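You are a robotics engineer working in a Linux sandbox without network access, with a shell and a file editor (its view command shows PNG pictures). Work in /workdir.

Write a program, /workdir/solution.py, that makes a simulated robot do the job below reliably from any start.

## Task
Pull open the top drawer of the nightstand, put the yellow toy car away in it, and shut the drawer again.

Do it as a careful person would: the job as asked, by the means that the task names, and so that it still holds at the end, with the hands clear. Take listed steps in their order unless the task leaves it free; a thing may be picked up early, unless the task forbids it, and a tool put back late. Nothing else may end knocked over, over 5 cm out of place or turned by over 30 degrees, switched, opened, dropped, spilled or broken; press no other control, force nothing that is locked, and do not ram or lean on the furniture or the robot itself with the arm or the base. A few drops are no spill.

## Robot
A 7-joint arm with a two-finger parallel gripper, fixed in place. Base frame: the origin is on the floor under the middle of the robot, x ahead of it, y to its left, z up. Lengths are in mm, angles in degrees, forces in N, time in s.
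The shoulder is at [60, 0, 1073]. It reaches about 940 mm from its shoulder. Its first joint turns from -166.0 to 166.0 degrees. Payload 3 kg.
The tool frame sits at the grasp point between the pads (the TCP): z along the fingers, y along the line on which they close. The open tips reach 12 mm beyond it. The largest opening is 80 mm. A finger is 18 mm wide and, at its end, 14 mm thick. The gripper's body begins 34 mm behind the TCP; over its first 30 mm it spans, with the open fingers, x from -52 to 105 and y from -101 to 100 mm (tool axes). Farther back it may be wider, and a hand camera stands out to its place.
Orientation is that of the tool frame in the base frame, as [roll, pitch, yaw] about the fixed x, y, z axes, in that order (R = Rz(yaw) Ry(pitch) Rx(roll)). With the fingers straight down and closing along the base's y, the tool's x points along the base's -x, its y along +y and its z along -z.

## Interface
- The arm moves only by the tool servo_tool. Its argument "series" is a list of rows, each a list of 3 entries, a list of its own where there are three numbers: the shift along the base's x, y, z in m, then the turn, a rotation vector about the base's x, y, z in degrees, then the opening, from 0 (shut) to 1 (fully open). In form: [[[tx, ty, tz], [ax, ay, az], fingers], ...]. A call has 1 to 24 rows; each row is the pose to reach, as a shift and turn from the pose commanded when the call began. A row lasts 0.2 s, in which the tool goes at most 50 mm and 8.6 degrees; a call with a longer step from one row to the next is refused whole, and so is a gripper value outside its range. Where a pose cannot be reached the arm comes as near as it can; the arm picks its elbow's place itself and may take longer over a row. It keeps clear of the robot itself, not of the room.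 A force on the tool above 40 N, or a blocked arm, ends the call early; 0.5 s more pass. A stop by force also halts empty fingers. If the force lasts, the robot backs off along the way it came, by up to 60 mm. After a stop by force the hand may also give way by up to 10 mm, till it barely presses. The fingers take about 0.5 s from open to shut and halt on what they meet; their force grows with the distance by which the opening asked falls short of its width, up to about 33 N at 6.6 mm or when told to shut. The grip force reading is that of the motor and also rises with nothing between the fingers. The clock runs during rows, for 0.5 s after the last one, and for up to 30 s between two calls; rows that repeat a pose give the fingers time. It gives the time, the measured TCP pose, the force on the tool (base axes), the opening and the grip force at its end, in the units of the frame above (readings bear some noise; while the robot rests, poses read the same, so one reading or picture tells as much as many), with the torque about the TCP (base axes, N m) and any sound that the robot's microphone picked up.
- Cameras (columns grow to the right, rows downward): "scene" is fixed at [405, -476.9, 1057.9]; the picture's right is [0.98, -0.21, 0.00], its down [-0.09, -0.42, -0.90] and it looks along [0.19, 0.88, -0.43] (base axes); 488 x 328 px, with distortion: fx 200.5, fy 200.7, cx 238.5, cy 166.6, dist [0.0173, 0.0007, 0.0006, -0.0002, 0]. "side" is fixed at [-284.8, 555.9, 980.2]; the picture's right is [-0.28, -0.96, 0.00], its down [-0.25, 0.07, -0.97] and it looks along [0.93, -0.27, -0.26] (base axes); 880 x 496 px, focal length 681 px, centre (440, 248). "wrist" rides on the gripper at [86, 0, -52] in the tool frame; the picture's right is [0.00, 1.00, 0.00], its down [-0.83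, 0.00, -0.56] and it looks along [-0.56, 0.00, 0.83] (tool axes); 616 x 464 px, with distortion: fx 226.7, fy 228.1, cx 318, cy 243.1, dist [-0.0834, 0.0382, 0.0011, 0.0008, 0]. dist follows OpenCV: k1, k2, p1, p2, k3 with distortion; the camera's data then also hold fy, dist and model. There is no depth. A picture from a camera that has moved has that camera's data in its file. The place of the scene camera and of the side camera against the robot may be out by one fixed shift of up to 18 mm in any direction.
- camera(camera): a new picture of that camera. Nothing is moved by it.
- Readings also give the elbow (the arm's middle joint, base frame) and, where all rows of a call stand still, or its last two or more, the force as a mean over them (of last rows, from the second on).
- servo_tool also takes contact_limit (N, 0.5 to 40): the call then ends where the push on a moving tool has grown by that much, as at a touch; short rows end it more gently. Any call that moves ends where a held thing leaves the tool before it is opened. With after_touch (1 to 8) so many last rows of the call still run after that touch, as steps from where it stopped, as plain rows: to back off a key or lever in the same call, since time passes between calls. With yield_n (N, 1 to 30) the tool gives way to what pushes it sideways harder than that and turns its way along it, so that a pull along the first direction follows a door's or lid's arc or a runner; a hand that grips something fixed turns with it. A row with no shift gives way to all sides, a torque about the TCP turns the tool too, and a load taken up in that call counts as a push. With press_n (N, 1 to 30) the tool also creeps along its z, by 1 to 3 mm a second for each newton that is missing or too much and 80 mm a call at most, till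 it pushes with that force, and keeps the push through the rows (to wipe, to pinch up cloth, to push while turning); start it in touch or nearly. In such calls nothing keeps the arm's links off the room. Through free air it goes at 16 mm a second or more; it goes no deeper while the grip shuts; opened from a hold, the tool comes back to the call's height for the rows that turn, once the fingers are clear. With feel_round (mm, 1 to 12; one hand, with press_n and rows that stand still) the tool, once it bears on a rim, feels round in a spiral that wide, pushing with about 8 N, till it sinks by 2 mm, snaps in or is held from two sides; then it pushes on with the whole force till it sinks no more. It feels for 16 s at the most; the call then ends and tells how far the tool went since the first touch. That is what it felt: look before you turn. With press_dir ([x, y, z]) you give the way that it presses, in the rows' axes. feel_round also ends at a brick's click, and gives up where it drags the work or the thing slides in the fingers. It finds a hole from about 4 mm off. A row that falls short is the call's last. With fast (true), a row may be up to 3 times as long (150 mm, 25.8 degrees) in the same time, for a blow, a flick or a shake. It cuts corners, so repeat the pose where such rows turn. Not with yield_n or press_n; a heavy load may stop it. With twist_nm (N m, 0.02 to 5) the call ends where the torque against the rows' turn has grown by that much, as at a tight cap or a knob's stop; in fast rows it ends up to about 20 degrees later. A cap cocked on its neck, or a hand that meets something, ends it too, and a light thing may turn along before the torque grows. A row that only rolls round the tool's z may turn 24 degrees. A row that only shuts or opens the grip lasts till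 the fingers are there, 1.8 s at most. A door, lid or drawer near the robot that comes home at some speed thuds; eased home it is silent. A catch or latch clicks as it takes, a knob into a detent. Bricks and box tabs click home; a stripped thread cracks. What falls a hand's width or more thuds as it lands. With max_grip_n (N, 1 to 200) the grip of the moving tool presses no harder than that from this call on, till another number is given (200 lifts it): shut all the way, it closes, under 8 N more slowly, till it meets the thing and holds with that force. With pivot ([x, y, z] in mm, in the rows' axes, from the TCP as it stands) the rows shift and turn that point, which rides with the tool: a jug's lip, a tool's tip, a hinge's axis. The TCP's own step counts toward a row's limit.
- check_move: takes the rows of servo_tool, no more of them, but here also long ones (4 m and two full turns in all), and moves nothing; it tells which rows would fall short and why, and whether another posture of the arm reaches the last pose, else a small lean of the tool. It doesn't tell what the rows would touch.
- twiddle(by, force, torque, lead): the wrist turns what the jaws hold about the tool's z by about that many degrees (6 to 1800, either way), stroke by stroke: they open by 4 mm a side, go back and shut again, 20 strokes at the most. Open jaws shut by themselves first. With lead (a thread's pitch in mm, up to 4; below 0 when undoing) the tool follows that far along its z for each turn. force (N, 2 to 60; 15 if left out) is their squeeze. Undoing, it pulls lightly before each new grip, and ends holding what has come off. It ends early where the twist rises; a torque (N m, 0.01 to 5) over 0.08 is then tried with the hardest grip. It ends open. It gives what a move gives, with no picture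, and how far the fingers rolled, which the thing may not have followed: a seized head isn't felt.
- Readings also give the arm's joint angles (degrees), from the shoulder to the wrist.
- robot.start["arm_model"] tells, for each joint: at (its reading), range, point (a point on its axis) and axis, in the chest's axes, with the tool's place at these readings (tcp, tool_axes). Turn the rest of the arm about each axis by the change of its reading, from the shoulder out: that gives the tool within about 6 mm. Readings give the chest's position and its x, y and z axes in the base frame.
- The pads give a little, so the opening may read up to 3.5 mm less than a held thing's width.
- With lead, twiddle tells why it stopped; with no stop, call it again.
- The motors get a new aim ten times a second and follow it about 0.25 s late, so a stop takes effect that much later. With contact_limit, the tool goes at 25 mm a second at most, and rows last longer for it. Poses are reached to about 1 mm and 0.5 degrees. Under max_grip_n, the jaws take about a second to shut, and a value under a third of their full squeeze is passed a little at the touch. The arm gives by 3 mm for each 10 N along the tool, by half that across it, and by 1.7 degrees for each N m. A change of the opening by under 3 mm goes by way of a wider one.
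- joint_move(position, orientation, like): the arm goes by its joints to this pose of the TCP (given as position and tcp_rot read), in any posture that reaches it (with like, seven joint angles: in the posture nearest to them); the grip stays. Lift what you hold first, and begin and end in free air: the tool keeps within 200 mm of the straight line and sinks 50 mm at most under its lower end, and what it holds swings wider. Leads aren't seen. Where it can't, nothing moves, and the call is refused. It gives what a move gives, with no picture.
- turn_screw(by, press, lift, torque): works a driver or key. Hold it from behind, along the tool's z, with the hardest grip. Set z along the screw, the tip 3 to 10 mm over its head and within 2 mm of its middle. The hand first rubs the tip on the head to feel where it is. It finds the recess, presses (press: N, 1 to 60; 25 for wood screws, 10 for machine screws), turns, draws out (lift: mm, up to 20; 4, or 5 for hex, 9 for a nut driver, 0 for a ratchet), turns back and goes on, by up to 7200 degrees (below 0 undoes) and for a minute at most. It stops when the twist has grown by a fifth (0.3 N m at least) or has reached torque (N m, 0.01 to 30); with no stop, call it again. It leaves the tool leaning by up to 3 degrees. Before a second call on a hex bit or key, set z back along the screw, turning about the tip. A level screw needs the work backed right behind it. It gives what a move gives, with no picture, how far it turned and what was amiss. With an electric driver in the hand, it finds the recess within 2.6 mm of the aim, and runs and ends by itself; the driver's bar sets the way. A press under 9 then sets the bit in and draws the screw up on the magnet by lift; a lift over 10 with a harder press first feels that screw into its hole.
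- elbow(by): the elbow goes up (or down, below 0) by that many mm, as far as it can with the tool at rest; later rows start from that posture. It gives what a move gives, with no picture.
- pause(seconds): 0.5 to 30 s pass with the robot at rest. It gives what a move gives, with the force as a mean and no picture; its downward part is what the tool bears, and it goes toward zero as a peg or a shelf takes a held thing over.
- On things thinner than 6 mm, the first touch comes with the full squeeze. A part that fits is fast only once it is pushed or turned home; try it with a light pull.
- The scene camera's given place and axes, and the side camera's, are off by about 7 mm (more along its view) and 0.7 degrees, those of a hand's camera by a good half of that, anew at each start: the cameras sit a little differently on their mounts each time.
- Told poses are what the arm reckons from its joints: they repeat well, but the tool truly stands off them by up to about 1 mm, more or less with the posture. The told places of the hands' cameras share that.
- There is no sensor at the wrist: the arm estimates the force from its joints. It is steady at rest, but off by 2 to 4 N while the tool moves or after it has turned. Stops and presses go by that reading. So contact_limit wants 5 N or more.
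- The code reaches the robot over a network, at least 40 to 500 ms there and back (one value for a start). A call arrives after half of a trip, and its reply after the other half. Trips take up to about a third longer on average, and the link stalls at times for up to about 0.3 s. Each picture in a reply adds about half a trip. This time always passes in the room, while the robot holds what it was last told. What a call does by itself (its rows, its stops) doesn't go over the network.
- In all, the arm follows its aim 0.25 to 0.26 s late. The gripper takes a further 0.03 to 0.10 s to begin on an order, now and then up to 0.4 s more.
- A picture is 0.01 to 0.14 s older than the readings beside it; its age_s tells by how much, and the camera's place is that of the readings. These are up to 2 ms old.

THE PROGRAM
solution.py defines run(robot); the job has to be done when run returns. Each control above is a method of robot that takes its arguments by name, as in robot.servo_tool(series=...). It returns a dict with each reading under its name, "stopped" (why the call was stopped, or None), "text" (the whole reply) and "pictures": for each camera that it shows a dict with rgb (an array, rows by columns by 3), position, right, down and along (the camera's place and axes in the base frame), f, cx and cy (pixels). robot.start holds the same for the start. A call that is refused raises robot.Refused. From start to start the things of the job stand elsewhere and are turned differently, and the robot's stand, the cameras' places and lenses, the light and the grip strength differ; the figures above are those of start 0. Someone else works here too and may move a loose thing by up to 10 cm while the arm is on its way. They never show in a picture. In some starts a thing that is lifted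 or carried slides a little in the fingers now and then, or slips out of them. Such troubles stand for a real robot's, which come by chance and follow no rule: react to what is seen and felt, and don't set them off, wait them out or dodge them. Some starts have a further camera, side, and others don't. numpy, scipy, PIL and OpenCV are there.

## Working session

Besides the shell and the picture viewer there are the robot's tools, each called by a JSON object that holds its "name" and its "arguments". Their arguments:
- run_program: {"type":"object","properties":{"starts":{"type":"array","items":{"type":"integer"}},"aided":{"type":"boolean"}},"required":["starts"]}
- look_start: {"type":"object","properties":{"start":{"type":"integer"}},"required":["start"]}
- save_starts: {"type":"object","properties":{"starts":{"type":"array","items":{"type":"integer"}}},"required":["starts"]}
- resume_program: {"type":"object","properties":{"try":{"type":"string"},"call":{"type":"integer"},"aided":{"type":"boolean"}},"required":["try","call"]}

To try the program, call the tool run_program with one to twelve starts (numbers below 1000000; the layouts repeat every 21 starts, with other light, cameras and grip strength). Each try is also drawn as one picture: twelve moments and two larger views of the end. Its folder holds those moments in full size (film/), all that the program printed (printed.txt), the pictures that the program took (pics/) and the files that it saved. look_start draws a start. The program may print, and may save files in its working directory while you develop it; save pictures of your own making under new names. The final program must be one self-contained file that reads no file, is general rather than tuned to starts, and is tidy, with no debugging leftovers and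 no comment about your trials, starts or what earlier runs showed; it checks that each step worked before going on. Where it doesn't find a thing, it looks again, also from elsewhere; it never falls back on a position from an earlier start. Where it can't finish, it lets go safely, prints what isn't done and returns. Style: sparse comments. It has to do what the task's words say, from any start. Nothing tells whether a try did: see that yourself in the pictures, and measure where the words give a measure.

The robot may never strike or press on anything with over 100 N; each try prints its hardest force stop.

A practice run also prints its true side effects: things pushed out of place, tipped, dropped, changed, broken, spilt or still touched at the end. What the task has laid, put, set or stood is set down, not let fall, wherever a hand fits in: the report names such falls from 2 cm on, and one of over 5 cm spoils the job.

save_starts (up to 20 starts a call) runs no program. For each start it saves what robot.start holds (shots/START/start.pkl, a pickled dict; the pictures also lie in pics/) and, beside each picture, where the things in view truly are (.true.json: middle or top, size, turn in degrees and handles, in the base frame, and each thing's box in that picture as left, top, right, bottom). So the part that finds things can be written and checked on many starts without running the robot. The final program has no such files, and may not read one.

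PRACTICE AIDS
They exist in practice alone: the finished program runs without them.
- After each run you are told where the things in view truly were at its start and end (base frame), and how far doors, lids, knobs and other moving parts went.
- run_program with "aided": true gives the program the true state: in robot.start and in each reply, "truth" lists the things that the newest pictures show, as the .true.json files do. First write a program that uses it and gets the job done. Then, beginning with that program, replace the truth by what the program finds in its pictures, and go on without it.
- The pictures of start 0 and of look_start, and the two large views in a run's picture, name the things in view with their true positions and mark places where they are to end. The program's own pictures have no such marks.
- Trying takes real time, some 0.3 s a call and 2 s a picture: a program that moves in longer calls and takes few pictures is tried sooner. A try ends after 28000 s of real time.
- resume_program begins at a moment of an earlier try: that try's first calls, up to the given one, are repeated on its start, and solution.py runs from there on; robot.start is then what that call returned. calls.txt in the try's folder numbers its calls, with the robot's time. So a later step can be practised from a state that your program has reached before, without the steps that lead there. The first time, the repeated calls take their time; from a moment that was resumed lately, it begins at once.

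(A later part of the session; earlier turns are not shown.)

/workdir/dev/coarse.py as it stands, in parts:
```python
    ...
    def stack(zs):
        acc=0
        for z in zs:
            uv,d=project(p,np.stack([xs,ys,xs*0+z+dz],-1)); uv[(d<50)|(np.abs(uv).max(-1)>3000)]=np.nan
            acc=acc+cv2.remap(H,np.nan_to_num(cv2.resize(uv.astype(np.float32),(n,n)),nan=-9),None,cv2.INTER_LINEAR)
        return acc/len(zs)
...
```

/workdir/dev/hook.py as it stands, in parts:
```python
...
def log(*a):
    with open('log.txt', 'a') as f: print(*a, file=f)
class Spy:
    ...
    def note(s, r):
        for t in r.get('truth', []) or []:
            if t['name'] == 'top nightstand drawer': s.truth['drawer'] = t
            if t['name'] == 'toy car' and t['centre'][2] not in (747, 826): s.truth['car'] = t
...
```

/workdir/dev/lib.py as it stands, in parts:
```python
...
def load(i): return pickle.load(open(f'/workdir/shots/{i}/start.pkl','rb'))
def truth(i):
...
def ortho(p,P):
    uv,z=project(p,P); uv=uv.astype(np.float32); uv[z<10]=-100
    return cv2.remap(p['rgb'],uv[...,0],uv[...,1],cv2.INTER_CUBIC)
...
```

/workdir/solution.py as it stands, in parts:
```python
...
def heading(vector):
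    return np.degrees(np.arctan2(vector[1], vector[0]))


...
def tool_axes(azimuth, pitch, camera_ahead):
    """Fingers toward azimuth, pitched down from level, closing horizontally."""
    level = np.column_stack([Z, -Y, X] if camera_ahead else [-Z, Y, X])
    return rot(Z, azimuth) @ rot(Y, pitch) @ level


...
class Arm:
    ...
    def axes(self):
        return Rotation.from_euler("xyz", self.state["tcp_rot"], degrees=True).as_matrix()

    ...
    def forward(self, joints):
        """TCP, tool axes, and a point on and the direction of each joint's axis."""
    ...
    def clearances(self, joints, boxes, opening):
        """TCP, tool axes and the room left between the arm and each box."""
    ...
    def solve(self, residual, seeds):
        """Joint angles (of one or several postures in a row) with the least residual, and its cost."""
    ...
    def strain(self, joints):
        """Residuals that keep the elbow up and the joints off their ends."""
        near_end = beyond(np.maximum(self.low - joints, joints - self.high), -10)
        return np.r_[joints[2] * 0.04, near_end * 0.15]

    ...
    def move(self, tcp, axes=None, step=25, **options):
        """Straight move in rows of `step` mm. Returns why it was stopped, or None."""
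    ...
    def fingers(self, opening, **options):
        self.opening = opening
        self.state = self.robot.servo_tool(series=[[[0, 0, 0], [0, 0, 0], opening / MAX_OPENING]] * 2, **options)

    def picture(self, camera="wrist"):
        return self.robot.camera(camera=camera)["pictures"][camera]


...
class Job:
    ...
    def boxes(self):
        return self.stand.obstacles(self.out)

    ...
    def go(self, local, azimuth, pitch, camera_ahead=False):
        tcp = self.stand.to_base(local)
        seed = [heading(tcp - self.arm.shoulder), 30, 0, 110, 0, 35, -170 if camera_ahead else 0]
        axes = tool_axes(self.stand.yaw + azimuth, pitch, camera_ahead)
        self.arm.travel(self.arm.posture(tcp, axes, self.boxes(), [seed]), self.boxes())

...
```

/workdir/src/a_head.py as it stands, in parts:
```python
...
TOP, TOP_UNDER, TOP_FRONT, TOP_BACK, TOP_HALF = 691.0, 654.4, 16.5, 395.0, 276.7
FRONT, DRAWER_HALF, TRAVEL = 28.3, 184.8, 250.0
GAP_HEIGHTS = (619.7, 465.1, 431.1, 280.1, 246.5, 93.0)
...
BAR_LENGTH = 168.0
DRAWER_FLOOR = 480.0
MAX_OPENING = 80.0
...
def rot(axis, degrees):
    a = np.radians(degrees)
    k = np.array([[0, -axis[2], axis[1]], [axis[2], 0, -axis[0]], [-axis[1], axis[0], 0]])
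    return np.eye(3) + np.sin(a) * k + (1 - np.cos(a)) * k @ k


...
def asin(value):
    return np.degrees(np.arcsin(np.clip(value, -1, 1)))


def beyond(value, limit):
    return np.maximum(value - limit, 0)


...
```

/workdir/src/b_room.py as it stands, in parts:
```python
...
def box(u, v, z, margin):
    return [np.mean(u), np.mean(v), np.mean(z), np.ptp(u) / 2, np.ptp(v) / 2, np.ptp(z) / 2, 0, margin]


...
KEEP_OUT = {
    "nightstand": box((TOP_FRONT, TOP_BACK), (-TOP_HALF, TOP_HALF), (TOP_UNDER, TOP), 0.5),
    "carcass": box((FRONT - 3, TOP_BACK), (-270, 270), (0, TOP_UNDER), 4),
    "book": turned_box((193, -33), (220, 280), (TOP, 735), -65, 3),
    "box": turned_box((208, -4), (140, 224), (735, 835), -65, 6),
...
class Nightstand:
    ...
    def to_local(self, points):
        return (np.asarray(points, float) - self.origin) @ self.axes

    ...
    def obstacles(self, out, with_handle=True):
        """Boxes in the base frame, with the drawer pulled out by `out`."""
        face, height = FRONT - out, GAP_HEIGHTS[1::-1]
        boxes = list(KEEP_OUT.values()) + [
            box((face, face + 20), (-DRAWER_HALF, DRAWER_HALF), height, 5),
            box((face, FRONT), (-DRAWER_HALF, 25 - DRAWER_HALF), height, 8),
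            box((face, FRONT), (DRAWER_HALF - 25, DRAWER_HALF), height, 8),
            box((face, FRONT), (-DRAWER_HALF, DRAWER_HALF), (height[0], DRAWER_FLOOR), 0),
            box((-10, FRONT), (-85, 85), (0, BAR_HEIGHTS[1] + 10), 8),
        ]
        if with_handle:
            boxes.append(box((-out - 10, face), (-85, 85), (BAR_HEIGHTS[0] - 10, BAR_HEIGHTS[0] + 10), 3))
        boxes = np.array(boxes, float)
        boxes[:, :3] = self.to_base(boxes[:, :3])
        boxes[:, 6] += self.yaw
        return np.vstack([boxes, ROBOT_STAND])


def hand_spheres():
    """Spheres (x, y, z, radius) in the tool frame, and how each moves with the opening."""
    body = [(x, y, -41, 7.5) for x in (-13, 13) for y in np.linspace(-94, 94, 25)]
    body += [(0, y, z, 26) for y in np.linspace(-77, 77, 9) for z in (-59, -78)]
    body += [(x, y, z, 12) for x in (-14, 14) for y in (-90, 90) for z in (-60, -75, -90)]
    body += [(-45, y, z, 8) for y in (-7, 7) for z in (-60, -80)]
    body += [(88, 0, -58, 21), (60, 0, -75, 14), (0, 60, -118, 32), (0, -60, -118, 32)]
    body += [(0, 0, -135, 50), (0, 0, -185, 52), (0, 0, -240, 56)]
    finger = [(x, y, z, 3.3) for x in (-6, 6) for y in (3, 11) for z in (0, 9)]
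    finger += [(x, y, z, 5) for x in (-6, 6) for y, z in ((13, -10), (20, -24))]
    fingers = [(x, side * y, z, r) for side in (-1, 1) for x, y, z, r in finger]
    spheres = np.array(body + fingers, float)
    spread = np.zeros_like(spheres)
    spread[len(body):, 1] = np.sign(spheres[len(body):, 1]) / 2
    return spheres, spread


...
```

View /workdir/dev/c.png

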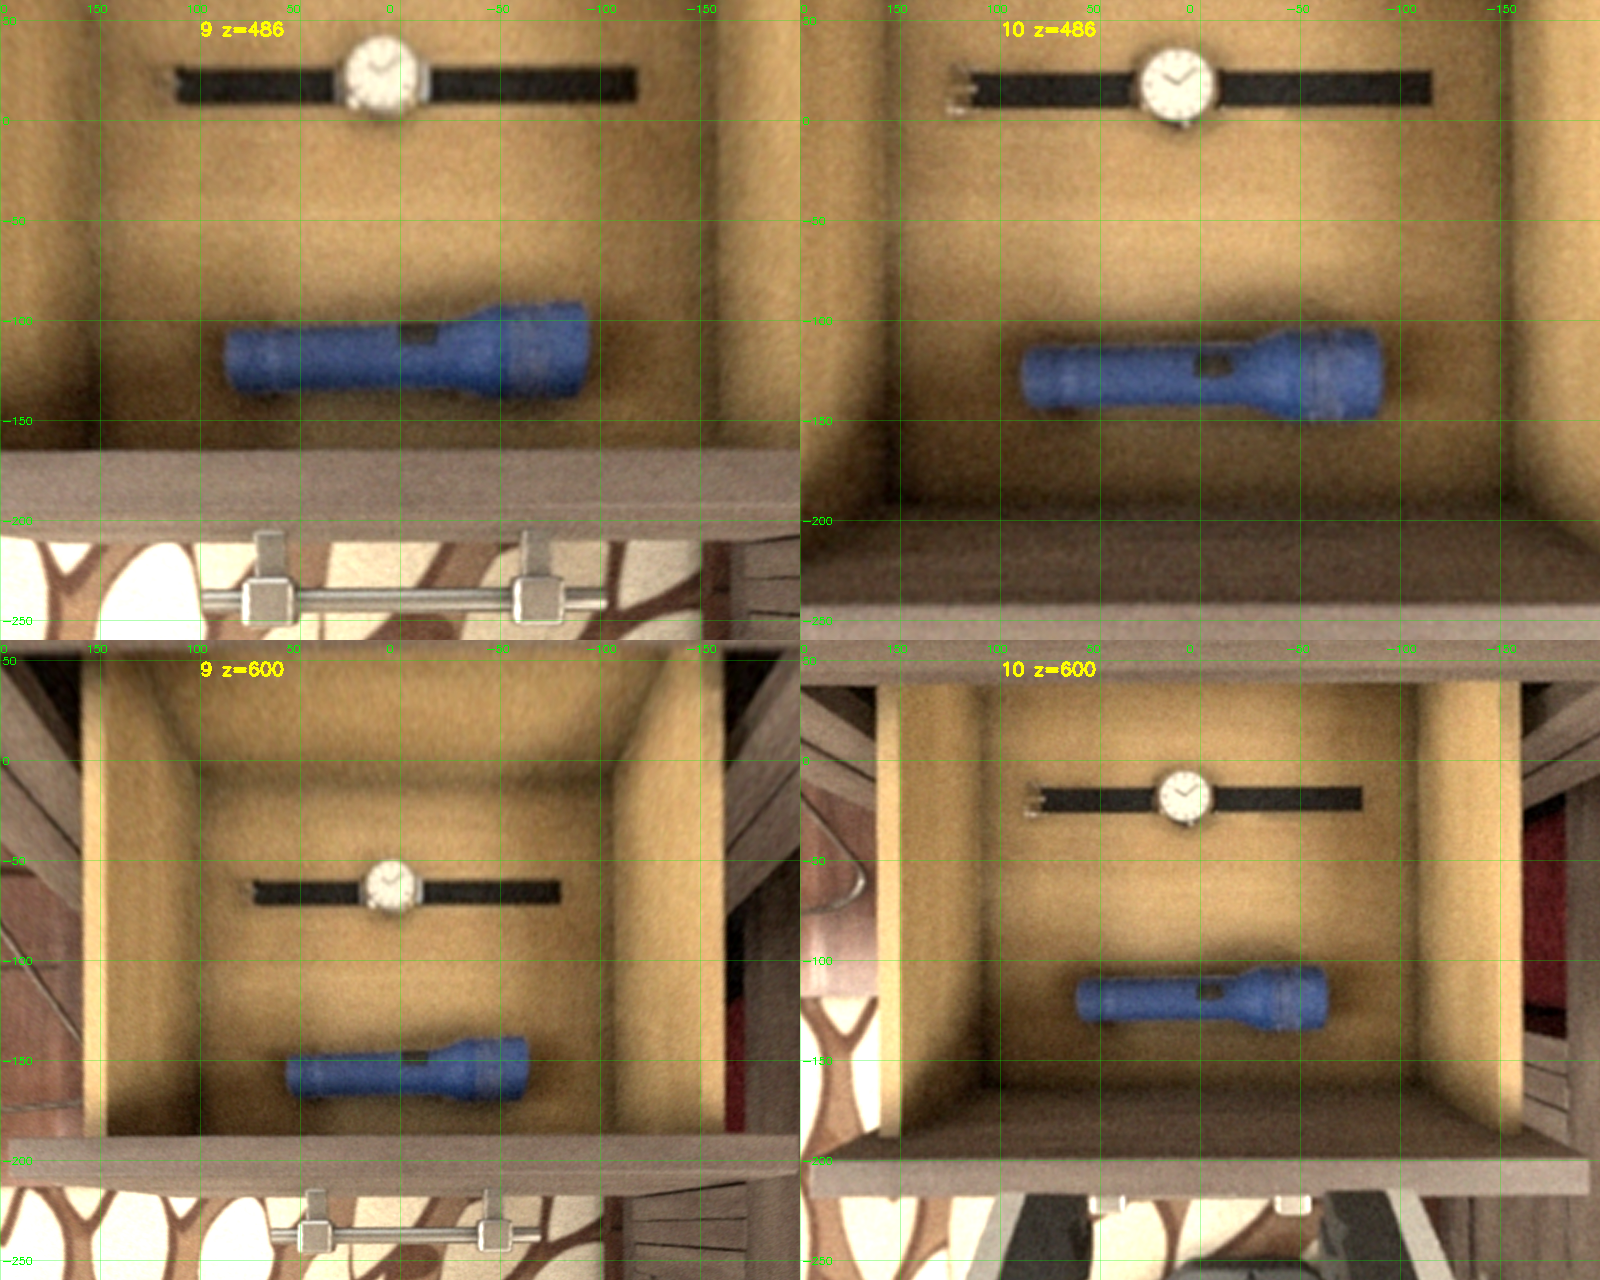

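View /workdir/dev/c2.png

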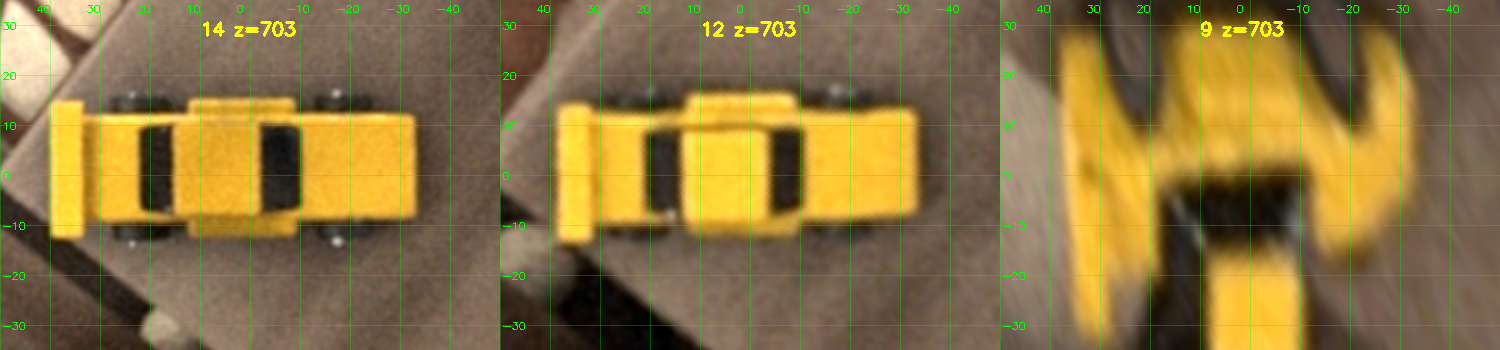

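```bash
cd /workdir && cat > dev/e3.py <<'E'
def run(robot):
    robot=Spy(robot); a=Arm(robot); c=robot.start['pictures']['side']
    p=a.tcp; log(c['position'],c['along'],p)
    d=c['position']-(p+[0,0,40]); az=heading(d)
    a.fingers(0)
    for k in (90,0):
        ang=(az+k+90)%180-90
        a.move(p,tool_axes(ang,90,False)); a.picture('side'); log(a.state['position'],a.state['tcp_rot'])
E
cat src/[a-f]_*.py dev/hook.py dev/e3.py > solution.py
```

```text
(no output)
```

{"name": "run_program", "arguments": {"starts": [6], "aided": true}}

```text
start 6: the program ran to its end; ended at 7 s after 5 calls; force stops 0; side effects: none; picture: runs/005_start6/film.png
truly, at the start (base frame, mm): top nightstand drawer middle [775.0, 451.0, 523.0], slid to -0.0 (shut 0.0, open 250.0); toy car middle [880.0, 205.0, 703.0], turned -133.0 degrees; star cushion middle [845.0, -436.0, 755.0]
truly, at the end (base frame, mm): top nightstand drawer middle [775.0, 451.0, 523.0], slid to -0.0 (shut 0.0, open 250.0); toy car middle [880.0, 205.0, 703.0], turned -133.0 degrees; star cushion middle [845.0, -436.0, 755.0]
truly, parts that move: top nightstand drawer slides from 0 (shut) to 250 (open) mm: -0 at the start, -0 to -0 on the way, -0 at the end
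```

```bash
cd /workdir && cat runs/005_start6/log.txt | cut -c1-150; cat > dev/o4.py <<'E'
from lib import *
import re,ast
L=[l for l in open('runs/005_start6/log.txt') if re.match(r'^\[[^\]]*,.*\] \[',l)]
out=[]
def grid(im,xs,ys,g):
    for k,x in enumerate(xs):
        if abs((x+g/2)%g-g/2)<1e-6: im[:,k]=im[:,k]*.7+np.array([0,76,0]); cv2.putText(im,str(int(round(x))),(k-12,12),0,0.35,(0,255,0))
    for k,y in enumerate(ys):
        if abs((y+g/2)%g-g/2)<1e-6: im[k]=im[k]*.7+np.array([0,76,0]); cv2.putText(im,str(int(round(y))),(2,k+4),0,0.35,(0,255,0))
for n,l in zip((1,2),L):
    a,b=l.split('] [');t=np.array(ast.literal_eval(a+']'));R=Rot.from_euler('xyz',ast.literal_eval('['+b),degrees=True).as_matrix()
    p=pickle.load(open(f'runs/005_start6/shot{n:02d}.pkl','rb'))[0]; e=(p['position']-t)@R; print(e)
    xs=np.arange(-120,120,.25);ys=np.arange(-130,30,.25);A,B=np.meshgrid(xs,ys)
    P=(np.stack([A,A*0,B],-1) if abs(e[1])>abs(e[0]) else np.stack([A*0,A,B],-1))@R.T+t
    im=(255*(ortho(p,P)[:,:,::-1]/255)**.7).astype(np.uint8).copy();grid(im,xs,ys,10);out.append(im)
cv2.imwrite('dev/c.png',np.hstack(out))
E
python3 dev/o4.py
```

```text
[ 709.3 -619.3 1006.9] [-0.1  1.  -0.3] [ 519.3 -177.6  908.5]
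servo 1.4 [519.5, -177.5, 908.6] [-21   6   0 139   0  36 -21] F [0.4, 1.2, 0.1] w 0.0 21.9 mean force: [0.5, 0.89, 0.19]
servo 2.8 [519.5, -177.7, 908.6] [-22   6   1 139   0  36 -44] F [-0.7, 0.7, -1.3] w 0.0 21.9 
shot 1 side [880.0, 205.0, 703.0] -133.0 0 -0.0
[519.5, -177.7, 908.6] [180.0, 0.0, -156.7]
servo 6.9 [519.1, -177.7, 908.7] [-16   6  -5 139   1  36  45] F [0.5, -0.9, 0.2] w 0.0 22.0 
shot 2 side [880.0, 205.0, 703.0] -133.0 0 -0.0
[519.1, -177.7, 908.7] [-180.0, 0.0, 113.2]
[ 3.51770753e-01 -4.80660458e+02 -9.83000000e+01]
[-480.81791702    0.85479425  -98.2       ]
```

View /workdir/dev/c.png

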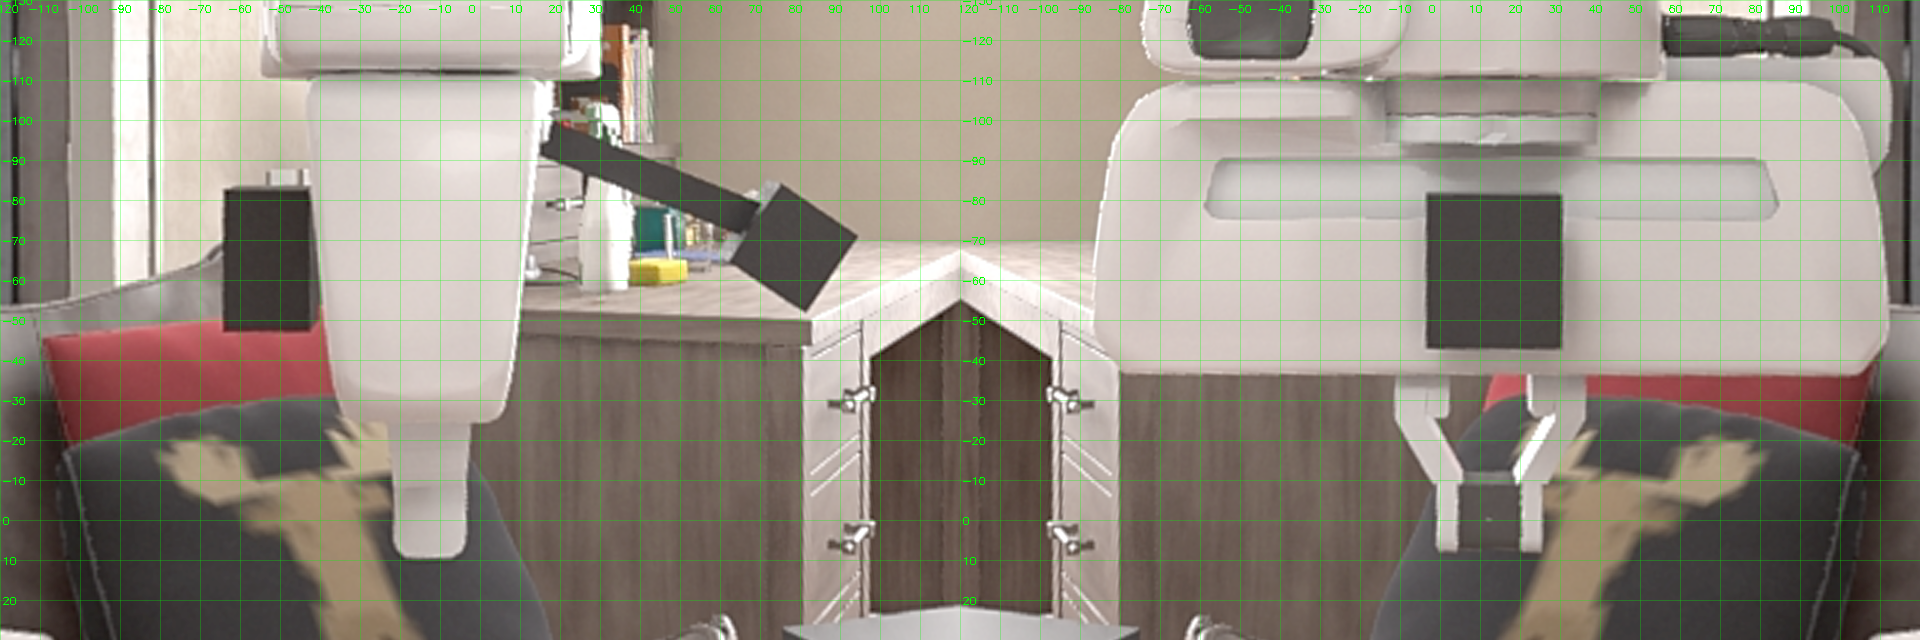

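```bash
cd /workdir && python3 - <<'E'
s=open('src/b_room.py').read()
a=s.index("    body = [(x, y, -41"); b=s.index("    finger = [")
s=s[:a]+'''    body = [(x, y, -40, 6.5) for x in (-12, 12) for y in np.linspace(-94, 94, 31)]
    body += [(0, y, z, 24) for y in np.linspace(-77, 77, 11) for z in (-58, -82)]
    body += [(x, y, z, 12) for x in (-11, 11) for y in (-89, 89) for z in (-56, -74, -92)]
    body += [(-47, y, z, 6) for y in (-10, 0, 10) for z in (-48, -60, -72)]
    body += [(90, 0, -63, 20), (60, 0, -80, 12), (0, 62, -122, 34), (0, -62, -122, 34)]
    body += [(0, 0, -130, 48), (0, 0, -165, 50), (0, 0, -200, 52), (0, 0, -240, 56)]
'''+s[b:]
s=s.replace('''            box((face, FRONT), (-DRAWER_HALF, 25 - DRAWER_HALF), height, 8),
            box((face, FRONT), (DRAWER_HALF - 25, DRAWER_HALF), height, 8),
''','''            box((face, FRONT), (-DRAWER_HALF, -INSIDE_HALF), (height[0], SIDE_HEIGHT), 5),
            box((face, FRONT), (INSIDE_HALF, DRAWER_HALF), (height[0], SIDE_HEIGHT), 5),
''').replace('''    "carcass": box((FRONT - 3, TOP_BACK), (-270, 270), (0, TOP_UNDER), 4),
''','''    "rail": box((FRONT, TOP_BACK), (-270, 270), (GAP_HEIGHTS[0], TOP_UNDER), 5),
    "carcass": box((FRONT, TOP_BACK), (-270, 270), (0, GAP_HEIGHTS[1]), 5),
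    "left post": box((FRONT - 4, TOP_BACK), (INSIDE_HALF, 270), (0, TOP_UNDER), 5),
    "right post": box((FRONT - 4, TOP_BACK), (-270, -INSIDE_HALF), (0, TOP_UNDER), 5),
''').replace('"nightstand": box','"top": box')
open('src/b_room.py','w').write(s)
s=open('src/a_head.py').read()
s=s.replace("DRAWER_FLOOR = 480.0","DRAWER_FLOOR, SIDE_HEIGHT, INSIDE_HALF = 486.0, 595.0, 153.0")
open('src/a_head.py','w').write(s)
s=open('dev/hook.py').read()
s=s.replace("if t['name'] == 'top nightstand drawer':","if t['name'] == 'top nightstand drawer' and 'handles' in t:")
s+='''
def true_stand(robot):
    d = robot.truth['drawer']; h = np.array(d['handles'][0]) - np.array(d['axis']) * d['now']
    return Nightstand(h[0], h[1], heading(-np.array(d['axis'])))
'''
open('dev/hook.py','w').write(s)
E
cat > dev/e4.py <<'E'
def run(robot):
    robot=Spy(robot); j=Job(robot); a=j.arm; j.stand=true_stand(robot)
    c=np.array(robot.truth['car']['centre']); l=rot(Z,robot.truth['car']['yaw'])@X
    car=j.stand.to_local(c); az=heading(c-a.shoulder)-j.stand.yaw
    j.go(car-rot(Z,az)@X*70+[0,0,130],az,55,True); a.picture()
    target=c-l*3+[0,0,8]; B=j.boxes()
    best=[]
    for w in (0,30,60,80):
        def res(q):
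            p,R,cl=a.clearances(q,B,w)
            tip=p+R@[-6,-(w/2+5),9]-Z*3
            return np.r_[(tip-target),asin(R[2,1])*.2,R[:2,2]*2,beyond(0,cl)*3,a.strain(q),beyond(42,q[3])*.1]
        q,cost=a.solve(res,[[az+j.stand.yaw,75,0,45,0,35,-180]]); log(w,q,cost,res(q)[:4]); best.append((cost,w,q))
    cost,w,q=min(best,key=lambda t:t[0]); p,R=a.forward(q)[:2]
    a.fingers(w)
    a.move(p-R[:,2]*25+Z*25,R); a.move(p+Z*6,R,step=10); a.picture(); log('aim',p)
    a.move(p-Z*6,R,step=1,contact_limit=5); a.picture()
    d=j.stand.axes@[-1,.25,0]
    p=a.tcp
    for k in range(1,6):
        a.move(p+d*8*k,R,step=2); a.picture()
    a.move(a.tcp+Z*40); a.picture()
E
cat src/[a-f]_*.py dev/hook.py dev/e4.py > solution.py
```

```text
(no output)
```

{"name": "run_program", "arguments": {"starts": [12], "aided": true}}

```text
start 12: the program ran to its end; ended at 28 s after 22 calls; force stops 0; side effects: none; picture: runs/006_start12/film.png
truly, at the start (base frame, mm): top nightstand drawer middle [775.0, 310.0, 523.0], slid to -0.0 (shut 0.0, open 250.0); toy car middle [926.0, 122.0, 703.0], turned 91.0 degrees; front wheel middle [785.0, 258.0, 821.0], turned to -0.0 degrees (shut 0.0, open 360.0); front wheel middle [777.0, 208.0, 742.0], turned to 0.0 degrees (shut 0.0, open 360.0); toy car middle [783.0, 279.0, 826.0], turned -83.0 degrees; rear wheel middle [780.0, 300.0, 821.0], turned to -0.0 degrees (shut 0.0, open 360.0); toy car middle [797.0, 201.0, 747.0], turned 163.0 degrees; rear wheel middle [817.0, 195.0, 742.0], turned to 0.0 degrees (shut 0.0, open 360.0); baseball cap middle [666.0, 446.0, 799.0], turned -110.0 degrees; wooden lid middle [811.0, 341.0, 806.0], turned -20.0 degrees; wooden box middle [811.0, 341.0, 768.0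], turned -20.0 degrees
truly, at the end (base frame, mm): top nightstand drawer middle [775.0, 310.0, 523.0], slid to -0.0 (shut 0.0, open 250.0); toy car middle [890.0, 100.0, 703.0], turned 87.0 degrees; rear wheel middle [889.0, 79.0, 697.0], turned to -195.2 degrees (shut 0.0, open 360.0); front wheel middle [891.0, 121.0, 697.0], turned to -192.6 degrees (shut 0.0, open 360.0); rear wheel middle [817.0, 195.0, 742.0], turned to 0.0 degrees (shut 0.0, open 360.0); toy car middle [797.0, 201.0, 747.0], turned 163.0 degrees; front wheel middle [777.0, 208.0, 742.0], turned to 0.0 degrees (shut 0.0, open 360.0); front wheel middle [785.0, 258.0, 821.0], turned to -0.0 degrees (shut 0.0, open 360.0); toy car middle [783.0, 279.0, 826.0], turned -83.0 degrees; big book middle [821.0, 310.0, 713.0], turned -20.0 degrees; rear wheel middle [780.0, 300.0, 821.0], turned to -0.0 degrees (shut 0.0, open 360.0); wooden box middle [811.0, 341.0, 768.0], turned -20.0 degrees; wooden lid middle [811.0, 341.0, 806.0], turned -20.0 degrees; wooden clock middle [1052.0, 314.0, 791.0], turned -45.0 degrees; baseball cap middle [666.0, 446.0, 799.0], turned -110.0 degrees
truly, parts that move: top nightstand drawer slides from 0 (shut) to 250 (open) mm: -0 at the start, -0 to -0 on the way, -0 at the end; front wheel turns from 0 (shut) to 360 (open) degrees: -0 at the start, -0 to -0 on the way, -0 at the end; front wheel turns from 0 (shut) to 360 (open) degrees: 0 at the start, 0 to 0 on the way, 0 at the end; rear wheel turns from 0 (shut) to 360 (open) degrees: -0 at the start, -0 to -0 on the way, -0 at the end; rear wheel turns from 0 (shut) to 360 (open) degrees: 0 at the start, 0 to 0 on the way, 0 at the end; rear wheel turns from 0 (shut) to 360 (open) degrees: 0 at the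 start, 0 to 0 on the way, 0 at the end; front wheel turns from 0 (shut) to 360 (open) degrees: 0 at the start, -2.2 to 0 on the way, -2.1 at the end; rear wheel turns from 0 (shut) to 360 (open) degrees: -2.3 at the start, -2.3 to -2.1 on the way, -2.1 at the end
```

```bash
cd /workdir; ls; ls src dev runs; cat src/a_head.py src/b_room.py
```

```text
dev
pics
runs
shots
solution.py
src
start0
dev:
ba.py
base.py
c.png
c2.png
coarse.py
col.py
crop.py
e1.py
e2.py
e3.py
e4.py
f1.py
f2.py
g1.py
hook.py
kin.py
lib.py
m_scene.png
m_side.png
m_wrist.png
mont.py
mp.py
o1.py
o2.py
o3.py
o4.py
summ.py
y1.py

runs:
003_start7
004_start20
005_start6
006_start12

src:
a_head.py
b_room.py
c_arm.py
d_vision.py
f_job.py
"""Open the nightstand's top drawer, put the yellow toy car in it and shut it again.

Lengths are in mm and angles in degrees. The nightstand's frame has its origin on the floor
under the middle of the shut top handle: u points into the nightstand, v to the left, z up.
"""
import cv2
import numpy as np
from scipy import ndimage
from scipy.optimize import least_squares
from scipy.spatial.transform import Rotation

X, Y, Z = np.eye(3)

TOP, TOP_UNDER, TOP_FRONT, TOP_BACK, TOP_HALF = 691.0, 654.4, 16.5, 395.0, 276.7
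FRONT, DRAWER_HALF, TRAVEL = 28.3, 184.8, 250.0
GAP_HEIGHTS = (619.7, 465.1, 431.1, 280.1, 246.5, 93.0)
BAR_HEIGHTS = (542.0, 356.0, 170.0)
BAR_LENGTH = 168.0
DRAWER_FLOOR, SIDE_HEIGHT, INSIDE_HALF = 486.0, 595.0, 153.0
MAX_OPENING = 80.0
FINGER_ROW = 295  # the hand fills the wrist picture below this row


class Failed(Exception):
    pass


def rot(axis, degrees):
    a = np.radians(degrees)
    k = np.array([[0, -axis[2], axis[1]], [axis[2], 0, -axis[0]], [-axis[1], axis[0], 0]])
    return np.eye(3) + np.sin(a) * k + (1 - np.cos(a)) * k @ k


def turn_between(start, end):
    return Rotation.from_matrix(end @ start.T).as_rotvec(degrees=True)


def heading(vector):
    return np.degrees(np.arctan2(vector[1], vector[0]))


def asin(value):
    return np.degrees(np.arcsin(np.clip(value, -1, 1)))


def beyond(value, limit):
    return np.maximum(value - limit, 0)


def tool_axes(azimuth, pitch, camera_ahead):
    """Fingers toward azimuth, pitched down from level, closing horizontally."""
    level = np.column_stack([Z, -Y, X] if camera_ahead else [-Z, Y, X])
    return rot(Z, azimuth) @ rot(Y, pitch) @ level


# ---------------------------------------------------------------- room and clearances

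def box(u, v, z, margin):
    return [np.mean(u), np.mean(v), np.mean(z), np.ptp(u) / 2, np.ptp(v) / 2, np.ptp(z) / 2, 0, margin]


def turned_box(middle, size, z, yaw, margin):
    return [*middle[:2], np.mean(z), size[0] / 2, size[1] / 2, np.ptp(z) / 2, yaw, margin]


ROBOT_STAND = [box((-330, 150), (-118, 118), (678, 742), 12), box((-100, 135), (-95, 95), (0, 1000), 10)]
KEEP_OUT = {
    "top": box((TOP_FRONT, TOP_BACK), (-TOP_HALF, TOP_HALF), (TOP_UNDER, TOP), 0.5),
    "rail": box((FRONT, TOP_BACK), (-270, 270), (GAP_HEIGHTS[0], TOP_UNDER), 5),
    "carcass": box((FRONT, TOP_BACK), (-270, 270), (0, GAP_HEIGHTS[1]), 5),
    "left post": box((FRONT - 4, TOP_BACK), (INSIDE_HALF, 270), (0, TOP_UNDER), 5),
    "right post": box((FRONT - 4, TOP_BACK), (-270, -INSIDE_HALF), (0, TOP_UNDER), 5),
    "book": turned_box((193, -33), (220, 280), (TOP, 735), -65, 3),
    "box": turned_box((208, -4), (140, 224), (735, 835), -65, 6),
    "white car": turned_box((100, -93), (72, 30), (735, 755), 118, 8),
    "cap": box((50, 320), (70, 290), (TOP, 880), 10),
    "clock": box((338, 395), (-265, -120), (TOP, 890), 8),
    "lamp": box((59, 370), (-106, 204), (1005, 2000), 15),
    "wall": box((380, 900), (-2000, 2000), (0, 2000), 10),
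    "bed": box((-1700, 400), (-1500, -385), (0, 680), 15),
    "pillows": box((-1700, 400), (-1500, -435), (0, 920), 15),
    "cushion": box((-400, 100), (-1500, -560), (0, 1000), 15),
    "chair": box((-350, 400), (390, 1200), (0, 1000), 15),
}


def box_distances(points, boxes):
    d = points[:, None] - boxes[:, :3]
    c, s = np.cos(np.radians(boxes[:, 6])), np.sin(np.radians(boxes[:, 6]))
    local = np.stack([c * d[..., 0] + s * d[..., 1], c * d[..., 1] - s * d[..., 0], d[..., 2]], -1)
    out = np.abs(local) - boxes[:, 3:6]
    return np.linalg.norm(np.maximum(out, 0), axis=-1) + np.minimum(out.max(-1), 0) - boxes[:, 7]


class Nightstand:
    def __init__(self, x, y, yaw):
        self.origin = np.array([x, y, 0.0])
        self.yaw = yaw
        self.axes = rot(Z, yaw)
        self.inward = self.axes[:, 0]

    def to_base(self, points):
        return np.asarray(points, float) @ self.axes.T + self.origin

    def to_local(self, points):
        return (np.asarray(points, float) - self.origin) @ self.axes

    def handle(self, out):
        return self.to_base([-out, 0, BAR_HEIGHTS[0]])

    def obstacles(self, out, with_handle=True):
        """Boxes in the base frame, with the drawer pulled out by `out`."""
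        face, height = FRONT - out, GAP_HEIGHTS[1::-1]
        boxes = list(KEEP_OUT.values()) + [
            box((face, face + 20), (-DRAWER_HALF, DRAWER_HALF), height, 5),
            box((face, FRONT), (-DRAWER_HALF, -INSIDE_HALF), (height[0], SIDE_HEIGHT), 5),
            box((face, FRONT), (INSIDE_HALF, DRAWER_HALF), (height[0], SIDE_HEIGHT), 5),
            box((face, FRONT), (-DRAWER_HALF, DRAWER_HALF), (height[0], DRAWER_FLOOR), 0),
            box((-10, FRONT), (-85, 85), (0, BAR_HEIGHTS[1] + 10), 8),
        ]
        if with_handle:
            boxes.append(box((-out - 10, face), (-85, 85), (BAR_HEIGHTS[0] - 10, BAR_HEIGHTS[0] + 10), 3))
        boxes = np.array(boxes, float)
        boxes[:, :3] = self.to_base(boxes[:, :3])
        boxes[:, 6] += self.yaw
        return np.vstack([boxes, ROBOT_STAND])


def hand_spheres():
    """Spheres (x, y, z, radius) in the tool frame, and how each moves with the opening."""
    body = [(x, y, -40, 6.5) for x in (-12, 12) for y in np.linspace(-94, 94, 31)]
    body += [(0, y, z, 24) for y in np.linspace(-77, 77, 11) for z in (-58, -82)]
    body += [(x, y, z, 12) for x in (-11, 11) for y in (-89, 89) for z in (-56, -74, -92)]
    body += [(-47, y, z, 6) for y in (-10, 0, 10) for z in (-48, -60, -72)]
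    body += [(90, 0, -63, 20), (60, 0, -80, 12), (0, 62, -122, 34), (0, -62, -122, 34)]
    body += [(0, 0, -130, 48), (0, 0, -165, 50), (0, 0, -200, 52), (0, 0, -240, 56)]
    finger = [(x, y, z, 3.3) for x in (-6, 6) for y in (3, 11) for z in (0, 9)]
    finger += [(x, y, z, 5) for x in (-6, 6) for y, z in ((13, -10), (20, -24))]
    fingers = [(x, side * y, z, r) for side in (-1, 1) for x, y, z, r in finger]
    spheres = np.array(body + fingers, float)
    spread = np.zeros_like(spheres)
    spread[len(body):, 1] = np.sign(spheres[len(body):, 1]) / 2
    return spheres, spread


HAND, HAND_SPREAD = hand_spheres()
# back along the forearm from the wrist, sideways along the sixth axis, radius
FOREARM = np.array([(0, 0, 58), (0, 78, 54), (90, 85, 42), (160, 55, 48), (230, 0, 60), (330, 0, 66)], float)
```

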